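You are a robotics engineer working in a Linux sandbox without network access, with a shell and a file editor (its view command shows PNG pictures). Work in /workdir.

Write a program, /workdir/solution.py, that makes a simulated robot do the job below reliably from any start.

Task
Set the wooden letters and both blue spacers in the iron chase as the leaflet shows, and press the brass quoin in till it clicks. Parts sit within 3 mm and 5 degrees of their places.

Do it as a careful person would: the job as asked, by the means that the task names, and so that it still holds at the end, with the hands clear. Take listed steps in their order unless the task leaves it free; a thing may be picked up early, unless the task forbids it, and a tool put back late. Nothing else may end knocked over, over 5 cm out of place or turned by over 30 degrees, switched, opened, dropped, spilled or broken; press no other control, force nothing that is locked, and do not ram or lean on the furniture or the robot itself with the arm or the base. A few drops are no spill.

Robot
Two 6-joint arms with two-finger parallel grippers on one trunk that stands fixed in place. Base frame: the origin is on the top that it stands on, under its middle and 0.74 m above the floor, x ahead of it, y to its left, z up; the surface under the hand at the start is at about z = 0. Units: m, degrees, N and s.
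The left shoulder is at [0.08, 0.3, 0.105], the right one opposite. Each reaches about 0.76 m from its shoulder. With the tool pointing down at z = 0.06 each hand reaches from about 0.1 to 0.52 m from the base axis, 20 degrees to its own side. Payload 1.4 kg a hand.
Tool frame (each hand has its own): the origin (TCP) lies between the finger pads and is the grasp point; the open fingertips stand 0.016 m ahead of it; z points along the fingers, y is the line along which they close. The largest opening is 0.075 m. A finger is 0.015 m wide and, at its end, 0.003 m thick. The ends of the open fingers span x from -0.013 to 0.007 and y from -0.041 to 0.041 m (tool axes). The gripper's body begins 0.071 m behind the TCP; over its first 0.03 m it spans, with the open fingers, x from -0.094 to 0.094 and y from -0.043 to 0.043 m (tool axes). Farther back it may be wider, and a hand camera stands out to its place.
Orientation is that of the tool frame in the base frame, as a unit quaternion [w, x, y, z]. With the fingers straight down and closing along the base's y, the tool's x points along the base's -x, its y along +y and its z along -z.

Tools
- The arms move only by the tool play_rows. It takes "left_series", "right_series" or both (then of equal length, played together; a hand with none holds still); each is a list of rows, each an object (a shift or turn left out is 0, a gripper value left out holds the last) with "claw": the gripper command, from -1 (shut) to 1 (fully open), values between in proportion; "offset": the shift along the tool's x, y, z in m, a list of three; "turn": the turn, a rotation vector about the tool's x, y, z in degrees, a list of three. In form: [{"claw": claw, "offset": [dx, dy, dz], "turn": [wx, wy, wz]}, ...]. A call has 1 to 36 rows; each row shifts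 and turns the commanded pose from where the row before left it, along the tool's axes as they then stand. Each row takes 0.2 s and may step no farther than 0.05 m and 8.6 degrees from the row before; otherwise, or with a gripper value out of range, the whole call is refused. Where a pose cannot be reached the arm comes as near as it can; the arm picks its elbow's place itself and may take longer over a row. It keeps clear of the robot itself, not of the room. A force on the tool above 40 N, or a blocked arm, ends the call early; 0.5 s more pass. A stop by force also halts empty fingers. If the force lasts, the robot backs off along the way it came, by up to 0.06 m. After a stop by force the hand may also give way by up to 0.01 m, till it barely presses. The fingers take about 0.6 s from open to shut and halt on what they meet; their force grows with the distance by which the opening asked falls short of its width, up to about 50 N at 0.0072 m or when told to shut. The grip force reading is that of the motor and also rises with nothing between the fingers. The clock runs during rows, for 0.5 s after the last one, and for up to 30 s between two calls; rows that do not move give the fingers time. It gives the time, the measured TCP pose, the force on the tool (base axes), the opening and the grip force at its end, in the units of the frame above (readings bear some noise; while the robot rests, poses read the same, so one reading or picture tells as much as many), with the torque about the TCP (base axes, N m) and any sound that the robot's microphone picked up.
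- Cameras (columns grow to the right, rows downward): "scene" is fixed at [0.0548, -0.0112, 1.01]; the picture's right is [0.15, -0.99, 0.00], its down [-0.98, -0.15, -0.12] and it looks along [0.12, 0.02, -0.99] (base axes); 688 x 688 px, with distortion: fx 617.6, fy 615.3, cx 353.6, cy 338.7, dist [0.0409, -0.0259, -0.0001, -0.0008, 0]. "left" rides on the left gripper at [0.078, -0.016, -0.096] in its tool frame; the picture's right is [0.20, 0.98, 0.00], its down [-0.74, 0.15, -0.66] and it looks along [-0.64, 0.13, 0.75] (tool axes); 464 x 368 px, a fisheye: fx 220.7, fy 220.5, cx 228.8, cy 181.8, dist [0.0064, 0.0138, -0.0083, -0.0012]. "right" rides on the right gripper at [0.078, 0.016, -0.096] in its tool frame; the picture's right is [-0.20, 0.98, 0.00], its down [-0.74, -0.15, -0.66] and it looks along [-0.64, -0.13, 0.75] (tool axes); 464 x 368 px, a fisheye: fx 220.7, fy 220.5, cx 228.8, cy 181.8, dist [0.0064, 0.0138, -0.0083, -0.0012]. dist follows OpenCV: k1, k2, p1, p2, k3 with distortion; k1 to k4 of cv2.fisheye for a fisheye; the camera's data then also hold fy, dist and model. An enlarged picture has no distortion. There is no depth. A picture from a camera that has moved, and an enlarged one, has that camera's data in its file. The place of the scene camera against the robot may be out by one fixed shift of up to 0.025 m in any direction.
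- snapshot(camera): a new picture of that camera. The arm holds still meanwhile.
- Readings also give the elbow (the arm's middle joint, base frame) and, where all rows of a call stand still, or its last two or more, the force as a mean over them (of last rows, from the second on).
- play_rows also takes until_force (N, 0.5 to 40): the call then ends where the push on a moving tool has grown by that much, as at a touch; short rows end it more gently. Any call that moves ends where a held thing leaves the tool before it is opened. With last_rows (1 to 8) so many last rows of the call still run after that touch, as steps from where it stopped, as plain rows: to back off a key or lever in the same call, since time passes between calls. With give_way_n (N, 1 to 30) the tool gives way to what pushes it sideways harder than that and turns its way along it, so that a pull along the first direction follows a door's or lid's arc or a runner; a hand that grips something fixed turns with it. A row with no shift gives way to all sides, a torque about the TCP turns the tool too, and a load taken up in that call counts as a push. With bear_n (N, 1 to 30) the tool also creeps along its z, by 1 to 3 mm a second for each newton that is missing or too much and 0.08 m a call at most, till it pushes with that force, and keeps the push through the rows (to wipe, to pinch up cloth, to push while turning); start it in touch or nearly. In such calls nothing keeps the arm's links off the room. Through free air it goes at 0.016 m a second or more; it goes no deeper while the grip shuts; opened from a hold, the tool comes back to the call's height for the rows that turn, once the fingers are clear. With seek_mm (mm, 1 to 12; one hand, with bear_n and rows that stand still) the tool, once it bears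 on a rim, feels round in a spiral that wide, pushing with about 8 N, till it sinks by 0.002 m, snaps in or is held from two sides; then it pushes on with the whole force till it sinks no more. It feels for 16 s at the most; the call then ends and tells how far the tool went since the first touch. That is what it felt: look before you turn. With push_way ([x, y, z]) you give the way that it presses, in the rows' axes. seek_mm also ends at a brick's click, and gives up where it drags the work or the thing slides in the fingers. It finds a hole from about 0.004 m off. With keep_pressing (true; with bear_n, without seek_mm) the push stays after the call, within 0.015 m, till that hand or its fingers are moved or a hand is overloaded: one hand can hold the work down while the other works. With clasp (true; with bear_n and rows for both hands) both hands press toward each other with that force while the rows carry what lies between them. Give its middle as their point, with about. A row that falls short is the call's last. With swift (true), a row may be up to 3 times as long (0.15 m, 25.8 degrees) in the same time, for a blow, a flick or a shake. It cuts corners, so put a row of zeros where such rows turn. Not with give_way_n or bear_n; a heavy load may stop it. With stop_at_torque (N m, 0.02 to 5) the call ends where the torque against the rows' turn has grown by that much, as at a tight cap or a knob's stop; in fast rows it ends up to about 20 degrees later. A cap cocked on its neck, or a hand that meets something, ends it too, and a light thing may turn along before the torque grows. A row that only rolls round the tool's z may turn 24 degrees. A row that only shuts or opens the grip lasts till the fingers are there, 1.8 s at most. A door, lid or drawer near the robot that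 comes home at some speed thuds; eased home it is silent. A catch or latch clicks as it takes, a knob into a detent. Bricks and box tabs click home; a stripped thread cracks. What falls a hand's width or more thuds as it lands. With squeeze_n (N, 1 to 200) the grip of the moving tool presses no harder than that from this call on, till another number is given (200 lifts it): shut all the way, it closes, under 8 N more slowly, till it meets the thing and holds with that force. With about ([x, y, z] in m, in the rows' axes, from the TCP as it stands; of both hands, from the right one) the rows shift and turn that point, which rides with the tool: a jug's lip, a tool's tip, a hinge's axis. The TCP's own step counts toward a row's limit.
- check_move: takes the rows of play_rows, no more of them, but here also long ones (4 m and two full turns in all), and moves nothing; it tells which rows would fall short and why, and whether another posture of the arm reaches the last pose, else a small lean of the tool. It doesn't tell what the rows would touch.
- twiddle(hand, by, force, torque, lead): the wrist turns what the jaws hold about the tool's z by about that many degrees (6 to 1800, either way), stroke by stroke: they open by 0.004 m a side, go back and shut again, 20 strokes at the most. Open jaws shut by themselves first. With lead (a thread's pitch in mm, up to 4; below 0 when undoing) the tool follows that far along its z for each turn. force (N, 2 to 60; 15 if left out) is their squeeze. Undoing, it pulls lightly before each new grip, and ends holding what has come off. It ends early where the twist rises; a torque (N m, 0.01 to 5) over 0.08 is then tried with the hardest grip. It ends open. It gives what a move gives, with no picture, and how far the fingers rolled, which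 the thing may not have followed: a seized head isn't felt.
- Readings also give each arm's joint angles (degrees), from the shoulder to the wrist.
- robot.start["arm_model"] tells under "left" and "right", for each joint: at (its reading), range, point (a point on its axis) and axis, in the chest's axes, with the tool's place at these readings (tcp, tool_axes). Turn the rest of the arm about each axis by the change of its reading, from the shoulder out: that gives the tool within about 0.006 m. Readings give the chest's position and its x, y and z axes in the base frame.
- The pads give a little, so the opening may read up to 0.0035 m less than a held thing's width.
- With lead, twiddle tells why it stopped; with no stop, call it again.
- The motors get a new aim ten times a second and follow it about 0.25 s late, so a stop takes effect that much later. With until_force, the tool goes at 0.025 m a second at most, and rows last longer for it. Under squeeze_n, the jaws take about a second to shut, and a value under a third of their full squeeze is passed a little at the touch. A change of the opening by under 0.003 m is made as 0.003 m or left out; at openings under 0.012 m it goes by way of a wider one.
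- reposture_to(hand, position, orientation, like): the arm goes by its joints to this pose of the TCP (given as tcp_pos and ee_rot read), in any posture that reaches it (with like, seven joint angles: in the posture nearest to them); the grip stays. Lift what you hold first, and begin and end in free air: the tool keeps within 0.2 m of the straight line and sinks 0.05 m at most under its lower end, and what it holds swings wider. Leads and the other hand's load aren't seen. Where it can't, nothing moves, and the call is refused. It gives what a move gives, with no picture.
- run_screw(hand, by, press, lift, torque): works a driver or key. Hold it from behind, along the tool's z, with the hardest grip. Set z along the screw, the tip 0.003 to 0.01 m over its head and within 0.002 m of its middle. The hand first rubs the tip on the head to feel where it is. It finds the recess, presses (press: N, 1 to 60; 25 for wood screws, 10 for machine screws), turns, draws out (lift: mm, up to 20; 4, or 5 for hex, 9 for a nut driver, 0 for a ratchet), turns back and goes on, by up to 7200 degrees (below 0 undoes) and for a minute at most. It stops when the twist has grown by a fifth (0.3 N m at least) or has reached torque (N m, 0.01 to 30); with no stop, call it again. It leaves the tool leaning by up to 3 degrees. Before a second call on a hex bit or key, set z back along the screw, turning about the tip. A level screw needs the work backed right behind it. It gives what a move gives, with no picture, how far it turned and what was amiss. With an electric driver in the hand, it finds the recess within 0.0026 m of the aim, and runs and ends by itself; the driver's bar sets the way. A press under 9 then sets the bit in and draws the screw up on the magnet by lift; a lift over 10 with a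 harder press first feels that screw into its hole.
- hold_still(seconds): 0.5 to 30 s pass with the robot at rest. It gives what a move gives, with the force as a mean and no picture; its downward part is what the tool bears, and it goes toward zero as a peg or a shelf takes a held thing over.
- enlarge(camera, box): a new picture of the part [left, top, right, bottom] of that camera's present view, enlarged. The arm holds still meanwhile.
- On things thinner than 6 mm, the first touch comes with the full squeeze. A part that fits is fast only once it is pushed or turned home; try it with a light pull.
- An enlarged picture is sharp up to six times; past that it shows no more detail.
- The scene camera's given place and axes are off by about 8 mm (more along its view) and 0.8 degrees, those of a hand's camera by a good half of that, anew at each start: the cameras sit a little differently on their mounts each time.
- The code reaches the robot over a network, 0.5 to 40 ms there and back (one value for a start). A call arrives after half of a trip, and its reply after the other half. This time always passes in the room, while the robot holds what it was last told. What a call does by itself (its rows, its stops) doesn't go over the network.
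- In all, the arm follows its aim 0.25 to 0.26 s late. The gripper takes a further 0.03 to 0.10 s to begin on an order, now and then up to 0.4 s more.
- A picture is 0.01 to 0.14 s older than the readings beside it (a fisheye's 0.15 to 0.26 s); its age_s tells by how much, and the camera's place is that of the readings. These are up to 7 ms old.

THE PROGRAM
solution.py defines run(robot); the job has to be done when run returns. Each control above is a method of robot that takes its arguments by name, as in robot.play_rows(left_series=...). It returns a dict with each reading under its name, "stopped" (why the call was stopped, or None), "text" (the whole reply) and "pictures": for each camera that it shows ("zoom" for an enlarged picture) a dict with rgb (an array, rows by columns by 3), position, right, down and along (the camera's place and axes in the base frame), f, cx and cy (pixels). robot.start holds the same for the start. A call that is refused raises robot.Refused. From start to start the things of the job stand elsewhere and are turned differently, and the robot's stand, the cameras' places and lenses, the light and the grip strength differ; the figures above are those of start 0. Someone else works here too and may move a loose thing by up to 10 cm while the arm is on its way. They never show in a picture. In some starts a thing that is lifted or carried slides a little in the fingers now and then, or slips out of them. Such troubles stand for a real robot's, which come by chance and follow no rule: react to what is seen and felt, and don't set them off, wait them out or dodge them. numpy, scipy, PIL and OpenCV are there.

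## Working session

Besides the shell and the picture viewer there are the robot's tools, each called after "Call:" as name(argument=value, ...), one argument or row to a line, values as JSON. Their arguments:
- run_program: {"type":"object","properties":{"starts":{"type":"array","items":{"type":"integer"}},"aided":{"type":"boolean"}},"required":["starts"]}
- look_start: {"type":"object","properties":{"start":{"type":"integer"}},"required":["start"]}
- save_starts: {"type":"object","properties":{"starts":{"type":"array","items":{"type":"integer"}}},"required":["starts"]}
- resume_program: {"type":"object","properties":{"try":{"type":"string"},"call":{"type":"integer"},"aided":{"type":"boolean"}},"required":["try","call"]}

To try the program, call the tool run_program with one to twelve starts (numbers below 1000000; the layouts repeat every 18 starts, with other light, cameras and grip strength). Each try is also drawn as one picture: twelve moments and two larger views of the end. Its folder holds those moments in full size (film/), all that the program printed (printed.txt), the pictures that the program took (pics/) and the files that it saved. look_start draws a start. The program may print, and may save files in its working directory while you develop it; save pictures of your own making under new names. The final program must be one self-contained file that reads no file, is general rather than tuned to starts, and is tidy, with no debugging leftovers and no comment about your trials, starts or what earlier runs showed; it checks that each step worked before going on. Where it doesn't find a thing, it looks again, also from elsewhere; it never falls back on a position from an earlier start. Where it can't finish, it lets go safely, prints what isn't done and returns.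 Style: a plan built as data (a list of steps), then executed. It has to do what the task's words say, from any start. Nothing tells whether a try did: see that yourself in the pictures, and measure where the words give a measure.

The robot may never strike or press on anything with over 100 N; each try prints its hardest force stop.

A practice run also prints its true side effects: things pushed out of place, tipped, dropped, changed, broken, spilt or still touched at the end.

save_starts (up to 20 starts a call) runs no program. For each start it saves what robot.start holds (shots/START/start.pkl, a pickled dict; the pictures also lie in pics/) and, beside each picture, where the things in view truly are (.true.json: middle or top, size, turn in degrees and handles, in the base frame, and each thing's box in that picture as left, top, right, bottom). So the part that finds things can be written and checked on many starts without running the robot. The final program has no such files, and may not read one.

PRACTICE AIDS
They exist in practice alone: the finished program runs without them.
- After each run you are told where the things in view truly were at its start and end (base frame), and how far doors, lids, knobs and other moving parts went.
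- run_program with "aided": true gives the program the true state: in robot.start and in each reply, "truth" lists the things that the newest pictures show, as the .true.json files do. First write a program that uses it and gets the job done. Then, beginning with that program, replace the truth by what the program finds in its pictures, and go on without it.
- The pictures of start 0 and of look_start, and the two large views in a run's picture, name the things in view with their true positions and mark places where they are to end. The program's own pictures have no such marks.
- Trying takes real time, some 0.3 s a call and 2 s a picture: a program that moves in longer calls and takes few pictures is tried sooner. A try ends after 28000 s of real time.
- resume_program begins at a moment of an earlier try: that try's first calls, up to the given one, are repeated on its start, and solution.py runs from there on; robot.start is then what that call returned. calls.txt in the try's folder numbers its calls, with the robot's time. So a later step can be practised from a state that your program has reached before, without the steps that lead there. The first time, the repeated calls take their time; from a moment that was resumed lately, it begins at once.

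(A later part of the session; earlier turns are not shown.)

```bash
cd /workdir && ls -la . src dev && cat build.sh && cat src/a_geometry.py src/b_shapes.py
```

```text
.:
total 96
drwxr-xr-x  8 agent agent  4096 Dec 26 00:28 .
drwxr-xr-x 22 root  root   4096 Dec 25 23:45 ..
-rwxr-xr-x  1 agent agent   272 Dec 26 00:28 build.sh
-rw-r--r--  1 agent agent     0 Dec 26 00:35 dbg.txt
drwxr-xr-x  2 agent agent  4096 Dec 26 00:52 dev
drwxr-xr-x  2 agent agent  4096 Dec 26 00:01 pics
drwxr-xr-x 26 agent agent  4096 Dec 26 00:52 runs
drwxr-xr-x 20 agent agent  4096 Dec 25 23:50 shots
-rw-r--r--  1 agent agent 58718 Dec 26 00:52 solution.py
drwxr-xr-x  2 agent agent  4096 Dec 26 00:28 src
drwxr-xr-x  3 agent agent  4096 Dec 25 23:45 start0

dev:
total 984
drwxr-xr-x 2 agent agent   4096 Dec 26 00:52 .
drwxr-xr-x 8 agent agent   4096 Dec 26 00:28 ..
-rw-r--r-- 1 agent agent   2689 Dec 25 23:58 base.py
-rw-r--r-- 1 agent agent   4822 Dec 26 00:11 bundle.py
-rw-r--r-- 1 agent agent    304 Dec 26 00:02 cal.pkl
-rw-r--r-- 1 agent agent 522137 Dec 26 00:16 d9.pkl
-rw-r--r-- 1 agent agent  56375 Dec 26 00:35 full.py
-rw-r--r-- 1 agent agent   2729 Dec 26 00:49 lib.py
-rw-r--r-- 1 agent agent   2377 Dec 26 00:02 meas1.py
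-rw-r--r-- 1 agent agent   2874 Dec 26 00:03 meas2.py
-rw-r--r-- 1 agent agent   2158 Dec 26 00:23 mounts.pkl
-rw-r--r-- 1 agent agent 290853 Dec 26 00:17 sets.pkl
-rw-r--r-- 1 agent agent   1946 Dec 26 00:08 t1.py
-rw-r--r-- 1 agent agent    930 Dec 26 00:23 t10.py
-rw-r--r-- 1 agent agent   2008 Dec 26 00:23 t11.py
-rw-r--r-- 1 agent agent    949 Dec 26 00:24 t12.py
-rw-r--r-- 1 agent agent    627 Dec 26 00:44 t13.py
-rw-r--r-- 1 agent agent    618 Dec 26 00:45 t14.py
-rw-r--r-- 1 agent agent   1140 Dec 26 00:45 t15.py
-rw-r--r-- 1 agent agent    299 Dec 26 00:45 t16.py
-rw-r--r-- 1 agent agent   1022 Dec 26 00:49 t17.py
-rw-r--r-- 1 agent agent    596 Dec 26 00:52 t18.py
-rw-r--r-- 1 agent agent    572 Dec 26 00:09 t2.py
-rw-r--r-- 1 agent agent   1115 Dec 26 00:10 t3.py
-rw-r--r-- 1 agent agent    712 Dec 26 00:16 t4.py
-rw-r--r-- 1 agent agent   3150 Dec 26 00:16 t5.py
-rw-r--r-- 1 agent agent   3074 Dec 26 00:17 t6.py
-rw-r--r-- 1 agent agent    672 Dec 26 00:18 t7.py
-rw-r--r-- 1 agent agent   3342 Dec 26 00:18 t8.py
-rw-r--r-- 1 agent agent    668 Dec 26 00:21 t9.py
-rw-r--r-- 1 agent agent   5761 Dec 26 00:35 z_debug.py
-rw-r--r-- 1 agent agent    770 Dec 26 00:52 z_exp.py
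-rw-r--r-- 1 agent agent   1588 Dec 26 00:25 z_survey.py

src:
total 80
drwxr-xr-x 2 agent agent  4096 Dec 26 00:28 .
drwxr-xr-x 8 agent agent  4096 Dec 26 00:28 ..
-rw-r--r-- 1 agent agent  1557 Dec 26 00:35 a_geometry.py
-rw-r--r-- 1 agent agent  8906 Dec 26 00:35 b_shapes.py
-rw-r--r-- 1 agent agent 10124 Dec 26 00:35 c_vision.py
-rw-r--r-- 1 agent agent 11020 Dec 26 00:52 d_arm.py
-rw-r--r-- 1 agent agent  9941 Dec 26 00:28 e_bench.py
-rw-r--r-- 1 agent agent  8266 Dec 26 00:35 f_plan.py
-rw-r--r-- 1 agent agent  8134 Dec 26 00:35 g_job.py
#!/bin/bash
# ./build.sh [dev]
cd /workdir
if [ "$1" = dev ]; then
  cat src/[a-y]_*.py > dev/full.py
  cat dev/full.py dev/z_debug.py | sed 's/^    def call(\*\*k):/&/' > solution.py
else cat src/[a-y]_*.py > solution.py; fi
python3 -c "exec(open('solution.py').read())"
"""Sets FRAGILE in the iron chase, as the leaflet shows, and locks it with the quoin."""
from dataclasses import dataclass
from functools import partial
from itertools import product

import cv2
import numpy as np
from scipy.spatial.transform import Rotation

MM = 0.001
DEG = np.pi / 180
UP = np.array([0.0, 0.0, 1.0])


# ------------------------------------------------------------------ poses

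def pose(position=(0, 0, 0), turn=(0, 0, 0)):
    """A 4 x 4 pose from a position and a rotation vector or matrix."""
    turn = np.asarray(turn, float)
    T = np.eye(4)
    T[:3, :3] = turn if turn.ndim == 2 else cv2.Rodrigues(turn)[0]
    T[:3, 3] = position
    return T


def flat(x, y, yaw, z=0.0):
    return pose((x, y, z), (0, 0, yaw))


def nudge(v):
    """The pose of six numbers: a shift, then a rotation vector."""
    return pose(v[:3], v[3:6])


def inv(T):
    return pose(-T[:3, :3].T @ T[:3, 3], T[:3, :3].T)


def apply(T, points):
    return np.asarray(points, float) @ T[:3, :3].T + T[:3, 3]


def rotvec(R):
    return Rotation.from_matrix(R[:3, :3]).as_rotvec()


def gap(A, B):
    """Shift and turn from pose A to pose B, along the axes they are given in."""
    return np.r_[B[:3, 3] - A[:3, 3], rotvec(B[:3, :3] @ A[:3, :3].T)]


def yaw_of(T):
    return np.arctan2(T[1, 0] - T[0, 1], T[0, 0] + T[1, 1])


def raised(T, height):
    return pose((0, 0, height)) @ T


def wrap(angle):
    return (angle + np.pi) % (2 * np.pi) - np.pi


def spread(*sigmas):
    return np.diag(np.square(np.hstack(sigmas)))


norm = np.linalg.norm


# ------------------------------------------------------------------ what the things look like

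LIGHT, RED, WARM = range(3)                  # the colour cues that edges are sought in
LENGTH, BODY, RELIEF = 36 * MM, 20 * MM, 2.8 * MM
CHASE_HALF = np.array([120.9, 30.3]) * MM    # outside, half length and half width
WELL_HALF = np.array([108.9, 18.3]) * MM     # inside
FLOOR, RIM = 6 * MM, 15.4 * MM               # heights over the table
TIP = 16 * MM                                # fingertips ahead of the TCP

ROW = ["spacer", "E", "L", "I", "G", "A", "R", "F", "spacer", "quoin"]     # as the leaflet shows it

# Outlines of the mirrored letters in mm, x and y in turn; a second list is a hole.
GLYPHS = {
    "E": [[-8.3, 15.4, -8.3, 10.5, 4.4, 10.5, 4.4, 2.7, -7.4, 2.7, -7.4, -2.3, 4.4, -2.3,
           4.4, -10.5, -9.1, -10.5, -9.1, -15.4, 9.1, -15.4, 9.1, 15.4]],
    "L": [[8.1, 15.4, 3.5, 15.4, 3.5, -10.5, -8.1, -10.5, -8.1, -15.4, 8.1, -15.4]],
    "I": [[-3.4, 15.4, -3.4, -15.4, 3.4, -15.4, 3.4, 15.4]],
    "G": [[-2.3, 15.4, -5.0, 14.8, -8.2, 13.0, -10.1, 10.7, -11.3, 7.8, -6.9, 6.1, -4.7, 9.2,
           -2.2, 10.4, 1.0, 10.5, 3.9, 9.1, 5.9, 6.3, 6.7, 3.5, 6.9, -1.9, 6.1, -5.7, 4.4, -8.6,
           2.0, -10.2, -1.6, -10.6, -4.3, -10.0, -7.2, -8.1, -7.2, -3.8, -1.5, -3.8, -1.5, 0.7,
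           -11.9, 0.7, -11.9, -10.2, -10.1, -12.1, -6.3, -14.3, -2.8, -15.3, 1.3, -15.4,
           3.8, -14.9, 7.4, -12.9, 9.8, -9.8, 10.9, -7.3, 11.7, -3.4, 11.9, 0.3, 11.3, 6.1,
           9.1, 10.9, 7.0, 13.1, 4.4, 14.6, 1.0, 15.4]],
    "A": [[-3.1, 15.4, -12.8, -15.4, -7.5, -15.4, -5.1, -7.6, 5.1, -7.6, 7.5, -15.4,
           12.8, -15.4, 3.1, 15.4], [0.0, 10.2, 3.7, -2.6, -3.7, -2.6]],
    "R": [[-5.7, 14.5, -8.7, 11.8, -9.7, 9.1, -10.0, 6.2, -9.6, 3.1, -7.4, -0.9, -4.8, -2.6,
           -11.0, -15.4, -5.5, -15.4, -0.1, -3.7, 5.9, -3.7, 5.9, -15.4, 10.7, -15.4, 10.7, 15.4,
           -2.8, 15.4], [-4.2, 9.1, -1.4, 10.5, 5.8, 10.5, 5.8, 1.3, -1.5, 1.3, -3.4, 2.0,
                         -4.7, 3.7, -5.0, 6.5]],
    "F": [[-7.4, 15.4, -7.4, 10.5, 3.1, 10.5, 3.1, 0.9, -7.1, 0.9, -7.1, -4.1, 3.1, -4.1,
           3.1, -15.4, 7.4, -15.4, 7.4, 15.4]],
}
WIDTHS = {"spacer": 22.0 * MM, "quoin": 20.0 * MM, "E": 21.7 * MM, "L": 19.7 * MM, "I": 11.8 * MM,
          "G": 27.2 * MM, "A": 29.4 * MM, "R": 25.2 * MM, "F": 18.3 * MM}


class Edges:
    """Points on edges. Each row: place, step along the edge, the normals of its two faces,
    the way out of the shape, a cue and that cue's contrast (inside less outside)."""

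    def __init__(self, rows):
        self.rows = np.asarray(rows, float).reshape(-1, 17)
        self.at, self.step, self.face_a, self.face_b, self.out = np.split(self.rows[:, :15], 5, 1)
        self.cue, self.contrast = self.rows[:, 15].astype(int), self.rows[:, 16]

    def __len__(self):
        return len(self.rows)

    def __getitem__(self, which):
        return Edges(self.rows[which])

    def moved(self, T):
        rows = self.rows.copy()
        rows[:, :15] = (rows[:, :15].reshape(-1, 3) @ T[:3, :3].T).reshape(-1, 15)
        rows[:, :3] += T[:3, 3]
        return Edges(rows)


def joined(edge_sets):
    return Edges(np.vstack([np.empty((0, 17))] + [e.rows for e in edge_sets]))


def line_edges(a, b, face_a, face_b, out, look, pitch):
    count = max(1, round(norm(b - a) / pitch))
    step = (b - a) / count
    return Edges([np.r_[a + (i + 0.5) * step, step, face_a, face_b, out, look] for i in range(count)])


def solid_moved(solid, T, grown=0.0):
    """A convex solid is a list of planes: outward normal, then distance."""
    normals = solid[:, :3] @ T[:3, :3].T
    return np.c_[normals, solid[:, 3] + normals @ T[:3, 3] + grown]


@dataclass
class Shape:
    edges: Edges
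    solids: list

    def moved(self, T, grown=0.0):
        return Shape(self.edges.moved(T), [solid_moved(solid, T, grown) for solid in self.solids])

    def __add__(self, other):
        return Shape(joined([self.edges, other.edges]), self.solids + other.solids)


NOTHING = Shape(joined([]), [])


def frustum(foot, head, look=(LIGHT, -0.5), pitch=2 * MM):
    """The body between two level rectangles, each given as (x from, x to, y from, y to, z)."""
    corners = np.array([[[r[i], r[2 + j], r[4]] for i, j in np.ndindex(2, 2)] for r in (foot, head)])
    corners = corners.reshape(2, 2, 2, 3)
    planes, sets = np.zeros((3, 2, 4)), []
    for axis, side in np.ndindex(3, 2):
        a, b, c, d = corners.take(side, axis).reshape(4, 3)
        normal = np.cross(d - a, c - b)
        normal *= np.sign(normal @ (a - corners.mean((0, 1, 2)))) / norm(normal)
        planes[axis, side] = *normal, normal @ a
    for (i, j), (side_i, side_j) in product([(0, 1), (0, 2), (1, 2)], np.ndindex(2, 2)):
        face_a, face_b = planes[i, side_i, :3], planes[j, side_j, :3]
        sets.append(line_edges(*corners.take(side_j, j).take(side_i, i), face_a, face_b,
                               face_a + face_b, look, pitch))
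    return Shape(joined(sets), [planes.reshape(6, 4)])


def box(low, high, *how):
    span = low[0], high[0], low[1], high[1]
    return frustum((*span, low[2]), (*span, high[2]), *how)


def paint(outline, z, look, pitch=1.5 * MM):
    """A level outline that runs anticlockwise round the paint."""
    corners = np.c_[outline, np.full(len(outline), z)]
    return Shape(joined(line_edges(a, b, UP, UP, np.cross(b - a, UP) / norm(b - a), look, pitch)
                        for a, b in zip(corners, np.roll(corners, -1, 0))), [])


def rectangle(half_x, half_y):
    return np.array([[-1, -1], [1, -1], [1, 1], [-1, 1]]) * [half_x, half_y]


def part_shape(kind):
    """A part's frame stands in the middle of its foot; y points to the top of the letter."""
    half = np.array([WIDTHS[kind], LENGTH]) / 2 - 0.2 * MM     # the edges are rounded
    look = {"spacer": (WARM, -0.5), "quoin": (WARM, 0.4)}.get(kind, (WARM, 0.2))
    shape = box((*-half, 0), (*half, BODY), look)
    if kind == "quoin":
        shape += paint(rectangle(0.8 * MM, 16 * MM), BODY, (LIGHT, -0.4))
    for outline in GLYPHS.get(kind, []):
        shape += paint(np.reshape(outline, (-1, 2)) * MM, BODY + RELIEF, (RED, 0.3))
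    return shape


def chase_shape():
    """The chase's frame stands in its middle; x runs from the first spacer to the quoin.
    The edges of its foot are left out, as they are lost in its shadow."""
    (a, b), (c, d), iron = CHASE_HALF, WELL_HALF, (LIGHT, -0.4)
    circle = np.linspace(0, 2 * np.pi, 12, endpoint=False)
    bolt = np.c_[np.cos(circle), np.sin(circle)] * 4.4 * MM + [a + 12 * MM, 0]
    half = box((a - 5 * MM, -12 * MM, 0), (a + 22 * MM, 12 * MM, 5.2 * MM), iron)
    half += paint(bolt, 8.2 * MM, (LIGHT, 0.4))
    half.solids += box((-a, d, 0), (a, b, RIM)).solids + box((c, -b, 0), (a, b, RIM)).solids
    shape = (half + half.moved(flat(0, 0, np.pi))
             + Shape(box((-a, -b, 0), (a, b, RIM), iron, 3 * MM).edges, box((-a, -b, 0), (a, b, FLOOR)).solids)
             + paint(rectangle(a, b), RIM, (WARM, -0.12), 6 * MM)
             + paint(rectangle(c + 1.2 * MM, d + 1.2 * MM), RIM, (LIGHT, -0.15), 4 * MM))
    return Shape(shape.edges[shape.edges.at[:, 2] > 5 * MM], shape.solids)


# Cuts through one finger of the shut gripper, in the tool frame: x from, x to, y from, y to, z.
FINGER_CUTS = np.array([[-4.7, 7.0, -0.3, 2.8, 16.0], [-29.9, 6.9, 1.0, 7.5, -10.6],
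                        [-47.1, 7.4, 2.0, 16.1, -32.0], [-70.0, 8.0, 2.0, 32.0, -71.0]]) * MM


def finger_shape(side):
    cuts = FINGER_CUTS * [1, 1, side, side, 1]
    shape = sum((frustum(a, b, pitch=1.3 * MM) for a, b in zip(cuts, cuts[1:])), NOTHING)
    edges = shape.edges
    lengthwise = (edges.step[:, 2] != 0) & (edges.at[:, 2] > cuts[2, 4])
    return Shape(edges[lengthwise | (edges.at[:, 2] > TIP - 0.1 * MM)], shape.solids)


SHAPES = {kind: part_shape(kind) for kind in WIDTHS} | {"chase": chase_shape()}
FINGERS = {side: finger_shape(side) for side in (1, -1)}
ONE_WAY = set(GLYPHS) - {"I"}                # these don't look the same after half a turn
HOUSING = box((-0.094, -0.06, -0.17), (0.012, 0.06, -0.066))


def gripper_shape(opening):
    """The fingers, and the housing as a thing that hides others."""
    return sum((finger.moved(pose((0, side * opening / 2, 0))) for side, finger in FINGERS.items()),
               Shape(NOTHING.edges, HOUSING.solids))


@dataclass(eq=False)
class Part:
    kind: str
    pose: np.ndarray
    match: float = 1.0      # how well it fitted the picture it was last seen in

    @property
    def shape(self):
        return SHAPES[self.kind].moved(self.pose)

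    @property
    def corners(self):
        top = BODY + RELIEF * (self.kind in GLYPHS)
        half = WIDTHS[self.kind] / 2, LENGTH / 2
        return apply(self.pose, [(*xy, z) for xy in rectangle(*half) for z in (0, top)])

    @property
    def middle(self):
        return self.corners.mean(0)
```

```bash
cd /workdir && cat src/c_vision.py src/d_arm.py
```

```text
# ------------------------------------------------------------------ fitting shapes to pictures

BLEED = 0.6     # a colour spreads into a darker neighbour by so many pixels for each e-fold of brightness


def sample(image, uv):
    """The image's values at pixel positions of any shape (..., 2)."""
    points = uv.reshape(-1, 2).astype(np.float32)
    padded = np.zeros((-(-len(points) // 1024) * 1024, 2), np.float32)
    padded[:len(points)] = points
    values = cv2.remap(image, padded.reshape(-1, 1024, 2), None, cv2.INTER_LINEAR,
                       borderMode=cv2.BORDER_REPLICATE)
    return values.reshape(len(padded), -1)[:len(points)].reshape(*uv.shape[:-1], -1)


class View:
    """One picture, with its lens and its colour cues."""

    def __init__(self, picture):
        self.picture = picture
        self.rgb = np.ascontiguousarray(picture["rgb"])
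        self.size = np.array(self.rgb.shape[1::-1])
        self.f = np.array([picture["f"], picture.get("fy", picture["f"])])
        self.centre = np.array([picture["cx"], picture["cy"]])
        axes = np.column_stack([picture[axis] for axis in ("right", "down", "along")])
        self.given = pose(picture["position"], Rotation.from_matrix(axes).as_matrix())
        soft = cv2.GaussianBlur(self.rgb.astype(np.float32), (0, 0), 0.7) + 12
        r, g, b = np.log(soft).transpose(2, 0, 1)
        grey = soft.mean(2)
        self.cues = np.dstack([grey / cv2.GaussianBlur(grey, (0, 0), 12), r - 1.6 * g + 0.6 * b, r - b])
        self.slopes = {}

    def project(self, points):
        """Pixels of points in the camera's frame."""
        xy, z = points[:, :2], np.maximum(points[:, 2:], 1e-4)
        model, k = self.picture.get("model"), self.picture.get("dist")
        if model == "fisheye":
            r = np.maximum(norm(xy, axis=1, keepdims=True), 1e-9)
            angle = np.arctan2(r, z)
            xy = xy / r * angle * np.polyval([*k[::-1], 1], angle ** 2)
        elif model:
            r2 = np.minimum(np.square(xy / z).sum(1, keepdims=True), 1)
            xy = xy / z * np.polyval([k[4], k[1], k[0], 1], r2)
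        else:
            xy = xy / z
        return xy * self.f + self.centre

    def covers(self, points, margin=4):
        uv = self.project(points)
        return (((uv > margin) & (uv < self.size - 1 - margin)).all(1)
                & (points[:, 2] > 0.52 * norm(points, axis=1)))

    def slope(self, blur):
        """Steps in each cue across columns and rows, as seen under a blur."""
        if blur not in self.slopes:
            soft = cv2.GaussianBlur(self.cues, (0, 0), blur)
            self.slopes[blur] = [np.dstack(np.gradient(soft[..., cue])[::-1]) * np.float32(2.5 * blur + 1)
                                 for cue in range(3)]
        return self.slopes[blur]


def hidden(points, eye, solids):
    """Which of the points have one of the solids between them and the eye."""
    blocked = np.zeros(len(points), bool)
    for solid in solids:
        rate = (points - eye) @ solid[:, :3].T
        t = (solid[:, 3] - solid[:, :3] @ eye) / np.where(np.abs(rate) < 1e-12, 1e-12, rate)
        enter = np.where(rate < 0, t, 0).max(1)
        blocked |= enter < np.where(rate < 0, 1, t).min(1, initial=1)
    return blocked


def in_sight(view, edges, camera, solids):
    """Which edge points are paint or silhouette that the camera can see."""
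    eye = camera[:3, 3]
    ray = eye - edges.at
    ray /= norm(ray, axis=1, keepdims=True)
    a, b = (edges.face_a * ray).sum(1), (edges.face_b * ray).sum(1)
    painted = (edges.face_a == edges.face_b).all(1)
    seen = np.where(painted, a > 0.25, a * b < 0) & view.covers(apply(inv(camera), edges.at))
    beside = edges.at[seen] + edges.out[seen] * 0.7 * MM + ray[seen] * MM
    seen[seen] = ~hidden(beside, eye, solids)
    return seen


@dataclass
class Fit:
    x: np.ndarray           # the numbers that were sought
    cov: np.ndarray
    match: np.ndarray       # for each edge point, how well it lies on an edge of the picture
    weight: np.ndarray

    def quality(self, which=slice(None)):
        return (self.match[which] @ self.weight[which]) / max(self.weight[which].sum(), 1e-6)


def linearised(view, edges, place, x):
    """Pixels of the edge points, their outward normals, weights and change with each number."""
    T = place(x)
    uv = view.project(apply(T, edges.at))
    along = view.project(apply(T, edges.at + edges.step)) - uv
    length = np.maximum(norm(along, axis=1), 1e-6)
    normal = along[:, ::-1] * [1, -1] / length[:, None]
    outward = view.project(apply(T, edges.at + edges.out * 1e-4)) - uv
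    normal *= np.sign((normal * outward).sum(1))[:, None]
    change = np.stack([(view.project(apply(place(x + d), edges.at)) - uv) / 1e-5
                       for d in np.eye(len(x)) * 1e-5], 2)
    return uv, normal, np.minimum(length / 3, 1), change


def edge_scores(view, edges, lines, steps, blur):
    """How well the edges lie on those of the blurred picture after each of many steps."""
    uv, normal, weight, change = lines
    slope, score = view.slope(int(np.clip(2 ** round(np.log2(blur)), 1, 8))), np.zeros(len(steps))
    for cue in np.unique(edges.cue):
        k = edges.cue == cue
        found = sample(slope[cue], uv[k] + np.moveaxis(change[k] @ steps.T, 2, 0))
        score += np.clip(-(found * normal[k]).sum(2) / edges.contrast[k], -0.2, 1) @ weight[k]
    return score / weight.sum()


def search(view, edges, place, cov, count=1500):
    """Finds the edges from far off: ever tighter random guesses on an ever sharper picture."""
    rng = np.random.default_rng(0)
    edges = edges[rng.permutation(len(edges))[:220]]
    x, scatter, information = np.zeros(len(cov)), cov * 1.5, np.linalg.inv(cov)
    for _ in range(9):
        lines = linearised(view, edges, place, x)
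        across = np.einsum("nu,nuk->nk", lines[1], lines[3])
        doubt = np.sqrt(np.einsum("nk,kl,nl->n", across, scatter, across).mean())
        if doubt < 1.2:
            break
        steps = rng.multivariate_normal(x * 0, scatter, count, check_valid="ignore")
        steps[0] = 0
        guesses = x + steps
        score = edge_scores(view, edges, lines, steps, doubt / 3)
        score -= 0.004 * np.einsum("gk,kl,gl->g", guesses, information, guesses)
        best = guesses[np.argsort(-score)[:count // 50]]
        x = best[0]
        scatter = (best - x).T @ (best - x) / len(best) * 0.7 + 0.03 * scatter
    return x


def fit(view, edges, place, cov, x=None):
    """Fits the numbers x, whose prior is (0, cov), so that the edges lie on those of the picture.
    place(x) takes the edges into the camera's frame."""
    if len(edges) < 8:
        return Fit(np.zeros(len(cov)), cov, np.zeros(len(edges)), np.zeros(len(edges)))
    x = search(view, edges, place, cov) if x is None else np.array(x, float)
    prior, each = np.linalg.inv(cov), np.arange(len(edges))
    for reach in 6, 4, 3, 2, 1.5, 1.5:
        uv, normal, weight, change = linearised(view, edges, place, x)
        offsets = np.arange(-2 * reach - 2, 2 * reach + 2.5) / 2
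        profiles = sample(view.cues, uv[:, None] + normal[:, None] * offsets[:, None])
        profile = profiles[each, :, edges.cue]
        step = (profile[:, :-4] - profile[:, 4:]) * 1.5 / edges.contrast[:, None]
        offsets = offsets[2:-2]
        peak = (step[:, 1:-1] >= step[:, :-2]) & (step[:, 1:-1] > step[:, 2:])
        appeal = peak * np.clip(step[:, 1:-1], 0, 2) * np.exp(-(offsets[1:-1] / reach) ** 2)
        k = appeal.argmax(1) + 1
        before, top, after = step[each, k - 1], step[each, k], step[each, k + 1]
        found = offsets[k] + np.clip(0.25 * (after - before) / np.maximum(2 * top - before - after, 1e-6), -1, 1)
        brighter = np.log(profiles[each, k - 1, LIGHT] / profiles[each, np.minimum(k + 5, len(offsets) + 3), LIGHT])
        found -= BLEED * brighter * (edges.cue != LIGHT)
        strength = np.clip((top - 0.25) / 0.5, 0, 1) * (appeal.max(1) > 0)
        across = np.einsum("nu,nuk->nk", normal, change)
        dx = x * 0
        for _ in range(4):
            match = strength / (1 + ((found - across @ dx) / (0.5 * reach)) ** 2) ** 2
            weighted = across.T * (match * weight)
            information = weighted @ across + prior
            dx = np.linalg.solve(information, weighted @ found - prior @ x)
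        x = x + dx
    return Fit(x, np.linalg.inv(information), strength * (np.abs(found - across @ dx) < 1.0), weight)


def fit_part(view, camera, part, sigmas, solids=()):
    """Fits a part's shift and turn, along the axes it is given in. Gives the part and the match."""
    shape, middle = SHAPES[part.kind], pose(apply(part.pose, (0, 0, BODY / 2)))
    free = np.diag(sigmas)[:, np.nonzero(sigmas)[0]]

    def place(x):
        return middle @ nudge(free @ x) @ inv(middle) @ part.pose

    x, to_camera = None, inv(camera)
    for _ in range(2):
        T = part.pose if x is None else place(x)
        moved = shape.moved(T)
        edges = shape.edges[in_sight(view, moved.edges, camera, moved.solids + list(solids))]
        result = fit(view, edges, lambda x: to_camera @ place(x), np.eye(free.shape[1]), x)
        x = result.x
    return Part(part.kind, place(x), result.quality())


def sweep(view, camera, kind, rest, centre, radius):
    """Tries a part at every yaw near a place. Gives the best score and the part as it then lies."""
    shape, best = SHAPES[kind], (-1.0, None)
    shifts = np.mgrid[-radius:radius + 1e-6:1.5 * MM, -radius:radius + 1e-6:1.5 * MM].reshape(2, -1).T
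    blur = view.f[0] * MM / norm(camera[:3, 3] - (*centre, 0))
    for yaw in np.arange(0, 360 if kind in ONE_WAY else 180, 7.5) * DEG:
        T = flat(*centre, yaw) @ rest
        edges = shape.edges[in_sight(view, shape.edges, inv(T) @ camera, [])]
        if len(edges) > 20:
            lines = linearised(view, edges, lambda x: inv(camera) @ pose((*x, 0)) @ T, np.zeros(2))
            score = edge_scores(view, edges, lines, shifts, blur)
            if score.max() > best[0]:
                best = score.max(), Part(kind, pose((*shifts[score.argmax()], 0)) @ T)
    return best


# ------------------------------------------------------------------ the arms

class Trouble(Exception):
    """A step did not go as planned, so the bench has to be looked over again."""


JOINTS = [0, 1, 3, 4, 5, 6]                                         # the third reading is no joint
FRICTION = np.array([0.42, 1.12, 0.92, 0.55, 0.6, 0.62]) * DEG      # a motor trails its aim by this
BACKLASH = np.array([0.23, 0.08, 0.02, 0.06, 0.08, 0.07]) * DEG     # and its link trails it by this
PASSING = np.array([0.15, 0.1, 0.1, 0.25, 0.2, 0.15]) * DEG         # errors that change with posture
SCATTER = np.array([0.1, 0.2, 0.25, 0.2, 0.12, 0.12]) * DEG         # how far off a joint comes to rest
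WEIGHTS = np.array([1, 1, 1, 0.04, 0.04, 0.04])                     # weighs turns against shifts
READY = np.array([0, 5, 92, 72, 90, 0]) * DEG
PARKED = READY - [70 * DEG, 0, 0, 0, 0, 0]
WIDEST = 0.075


class Arm:
    """One arm. Its errors against the map are learnt from what its camera sees:
    the base's shift and turn, the tool's shift, and lasting and passing joint offsets."""

    def __init__(self, robot, side):
        start = robot.start
        model = start["arm_model"][side]
        chest = pose(start["chest position"], np.transpose(start["chest axes"]))
        self.robot, self.side = robot, side
        self.zero = np.radians(model["at"])[JOINTS]
        self.low, self.high = np.radians(model["range"])[JOINTS].T + np.outer([1, -1], FRICTION + 0.6 * DEG)
        self.points = apply(chest, model["point"])[JOINTS]
        self.axes = np.array(model["axis"])[JOINTS] @ chest[:3, :3].T
        self.axes /= norm(self.axes, axis=1, keepdims=True)
        self.home = chest @ pose(model["tcp"], Rotation.from_matrix(np.transpose(model["tool_axes"])).as_matrix())
        stand = box((-0.036, -0.1, 0), (0.036, 0.1, 0.02)) + box((-0.045, -0.045, 0), (0.06, 0.045, 0.14))
        self.base_solids = stand.moved(flat(*self.points[0, :2], 0)).solids
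        self.errors = np.zeros(21)
        self.cov = spread([12 * MM] * 2, 3 * MM, [0.7 * DEG] * 3, [1.2 * MM] * 3,
                          [0.4 * DEG] * 3, [1.6 * DEG] * 3, PASSING)
        self.trail = np.array([FRICTION, FRICTION])     # going backwards and forwards
        self.links = self.zero
        self.note(start)
        self.mount = inv(self.read) @ View(start["pictures"][side]).given
        self.aim = None         # the joints last commanded; None where the robot has set its own aim
        self.held = None        # the part in the fingers, with its pose in the tool frame

    def note(self, reply):
        """Takes in the readings of a reply."""
        w, x, y, z = reply[self.side + "_ee_rot"]
        self.read = pose(reply[self.side + "_tcp_pos"], Rotation.from_quat([x, y, z, w]).as_matrix())
        self.opening = reply[self.side + "_width"]
        self.motors = np.radians(reply[self.side + "_joint angles"])[JOINTS]
        links = np.clip(self.links, self.motors - BACKLASH, self.motors + BACKLASH)
        kept = 0.92 * np.exp(-norm(links - self.links))
        fading = np.r_[np.ones(15), np.full(6, kept)]
        self.links, self.errors = links, self.errors * fading
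        self.cov = self.cov * np.outer(fading, fading) + spread(np.zeros(15), PASSING) * (1 - kept ** 2)
        return reply

    def chain(self, q):
        """The tool's pose as the robot reckons it, and its change with each joint."""
        T, lines = np.eye(4), []
        for point, axis, angle in zip(self.points, self.axes, q - self.zero):
            lines.append((T[:3, :3] @ point + T[:3, 3], T[:3, :3] @ axis))
            R = cv2.Rodrigues(axis * angle)[0]
            T = T @ pose(point - R @ point, R)
        T = T @ self.home
        points, axes = np.transpose(lines, (1, 0, 2))
        return T, np.vstack([np.cross(axes, T[:3, 3] - points).T, axes.T])

    def tool_at(self, q, errors=None):
        e = self.errors if errors is None else errors
        return nudge(e[:6]) @ self.chain(q + e[9:15] + e[15:])[0] @ pose(e[6:9])

    @property
    def tool(self):
        return self.tool_at(self.links)

    @property
    def camera(self):
        return self.tool @ self.mount

    @property
    def parked(self):
        return np.abs(self.links - PARKED).max() < 5 * DEG

    def solve(self, goal):
        """Joints that put the tool at the goal; at a joint's limit the tool leans instead.
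        Also tells whether the goal is met."""
        e = self.errors
        goal = inv(nudge(e[:6])) @ goal @ pose(-e[6:9])
        q, offsets = READY.copy(), e[9:15] + e[15:]
        reach = goal[:3, 3] - self.points[0]
        q[0] = np.sign(self.axes[0, 2]) * np.arctan2(reach[1], reach[0])
        T, J = self.chain(q)
        q[5] = gap(T, goal)[3:] @ J[3:, 5]
        for _ in range(25):
            q = np.clip(q, self.low, self.high)
            T, J = self.chain(q + offsets)
            miss, free = gap(T, goal) * WEIGHTS, np.ones(6, bool)
            for _ in range(2):
                A = J * WEIGHTS[:, None] * free
                step = np.linalg.solve(A.T @ A + 1e-6 * np.eye(6), A.T @ miss)
                free &= np.where(step > 0, q < self.high, q > self.low)
            if np.abs(step).max() < 1e-4:
                break
            q = q + step * min(1, 0.5 / np.abs(step).max())
        return np.clip(q, self.low, self.high), norm(miss) < 0.2 * MM

    def take_aim(self):
        """Sets the robot's aim to where the arm stands, so that it is known again."""
        T = self.chain(self.motors)[0]
        x, y, z, w = Rotation.from_matrix(T[:3, :3]).as_quat().tolist()
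        self.aim = self.motors
        self.note(self.robot.reposture_to(hand=self.side, position=T[:3, 3].tolist(), orientation=[w, x, y, z],
                                          like=np.degrees(np.insert(self.motors, 2, 0)).tolist()))

    def play(self, rows, **options):
        for first in range(0, len(rows), 36):
            reply = self.note(self.robot.play_rows(**{self.side + "_series": rows[first:first + 36]}, **options))
            if reply["stopped"]:
                self.aim = None
                raise Trouble(f"the {self.side} arm stopped: {reply['stopped']}")
        return reply

    def glide(self, q, pace=0.04, touching=False):
        """Moves straight in joint space. Friction and backlash are taken up first, and joints
        that stay are eased. In free air, each move shows anew how far the motors trail."""
        if self.aim is None:
            self.take_aim()
        way, before = q - self.links, self.motors
        sign = np.sign(way).astype(int)
        which = (sign > 0).astype(int), np.arange(6)
        load = np.r_[1, max(norm(self.chain(q)[0][:2, 3] - self.points[0, :2]) / 0.28, 0.8), 1, 1, 1, 1]
        first = np.where(sign, self.links + sign * (self.trail[which] * load + BACKLASH), before)
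        tenths = [self.chain(first + way * t)[0] for t in np.linspace(0, 1, 11)]
        steps = np.array([gap(a, b) for a, b in zip(tenths, tenths[1:])])
        count = 10 * max(norm(steps[:, :3], axis=1).max() / pace, norm(steps[:, 3:], axis=1).max() / (8 * DEG))
        speed = np.r_[0, 1] if count < 0.4 else np.r_[0, 1 / 3, 2 / 3, np.ones(max(int(count) - 1, 0)), 2 / 3, 1 / 3]
        path = [self.chain(q)[0] for q in [self.aim, *first + np.outer(np.cumsum(speed) / speed.sum(), way)]]
        steps = [inv(a) @ b for a, b in zip(path, path[1:])]
        self.aim = first + way
        rows = [{"offset": T[:3, 3].tolist(), "turn": np.degrees(rotvec(T)).tolist()} for T in steps]
        reply = self.play(rows + [{}] * 3)
        if not touching:
            seen = np.clip(sign * (self.aim - self.motors) / load, 0.2 * FRICTION, 2 * FRICTION) - self.trail[which]
            slid = sign * (self.motors - before) > 0.15 * DEG
            self.trail[which] += np.where(slid, 0.5 * seen, np.maximum(seen, 0))
        return reply

    def go(self, goal, pace=0.04, touching=False):
        """A joint that starts to move scatters, so one with little to do rests if others can make up for it."""
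        way = self.solve(goal)[0] - self.links
        J = self.chain(self.links + way)[1] * WEIGHTS[:, None]
        options = []
        for moving in product((False, True), repeat=6):
            if (moving | (np.abs(way) < 1.5 * DEG)).all():
                rest = J @ (way * np.logical_not(moving))
                more = np.linalg.lstsq(J * moving, rest)[0]
                options.append((norm(np.r_[rest - J @ more, norm(J, axis=0) * SCATTER * moving]), (way + more) * moving))
        way = min(options, key=lambda option: option[0])[1]
        return self.glide(self.links + way, pace, touching)

    def open(self, width):
        self.play([{"claw": float(np.clip(2 * width / WIDEST - 1, -1, 1))}, {}])

    def calibrate(self):
        """Finds how the camera sits on the hand from the outline of the fingers."""
        view = View(self.robot.enlarge(camera=self.side, box=[132, 90, 332, 290])["pictures"]["zoom"])
        given, fingers, x = self.mount, gripper_shape(self.opening).edges, None
        for _ in range(2):
            edges = fingers[in_sight(view, fingers, given if x is None else given @ nudge(x), HOUSING.solids)]
            result = fit(view, edges, lambda x: inv(given @ nudge(x)), spread([5 * MM] * 3, [0.6 * DEG] * 3), x)
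            x = result.x
        if result.quality() > 0.7:
            self.mount = given @ nudge(x)
        return result.quality() > 0.7

    def own_solids(self):
        """What rides on the hand and hides things from its camera, in the tool frame."""
        held = self.held.shape.solids if self.held else []
        return [solid_moved(solid, np.eye(4), 1.5 * MM) for solid in gripper_shape(self.opening).solids + held]

    def locate(self, view, things):
        """Learns from a picture of known things where the hand truly is. Gives the match."""
        camera = self.camera
        near = sum((t.shape for t in things if norm(t.pose[:3, 3] - camera[:3, 3]) < 0.4), NOTHING)
        moves = [inv(camera) @ self.tool_at(self.links, self.errors + d) @ self.mount for d in np.eye(21) * 1e-4]
        H = np.transpose([np.r_[T[:3, 3], rotvec(T)] for T in moves]) / 1e-4
        prior, own, x = H @ self.cov @ H.T, self.own_solids(), None
        for _ in range(2):
            guess = camera if x is None else camera @ nudge(x)
            solids = near.solids + [solid_moved(solid, guess @ inv(self.mount)) for solid in own]
            edges = near.edges[in_sight(view, near.edges, guess, solids)]
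            result = fit(view, edges, lambda x: inv(camera @ nudge(x)), prior, x)
            x = result.x
        if result.quality() > 0.4:
            gain = self.cov @ H.T @ np.linalg.inv(prior)
            self.errors = self.errors + gain @ x
            self.cov = self.cov - gain @ (prior - result.cov) @ gain.T
        return result.quality()

    def look(self, things):
        view = View(self.robot.snapshot(camera=self.side)["pictures"][self.side])
        return view, self.locate(view, things)
```

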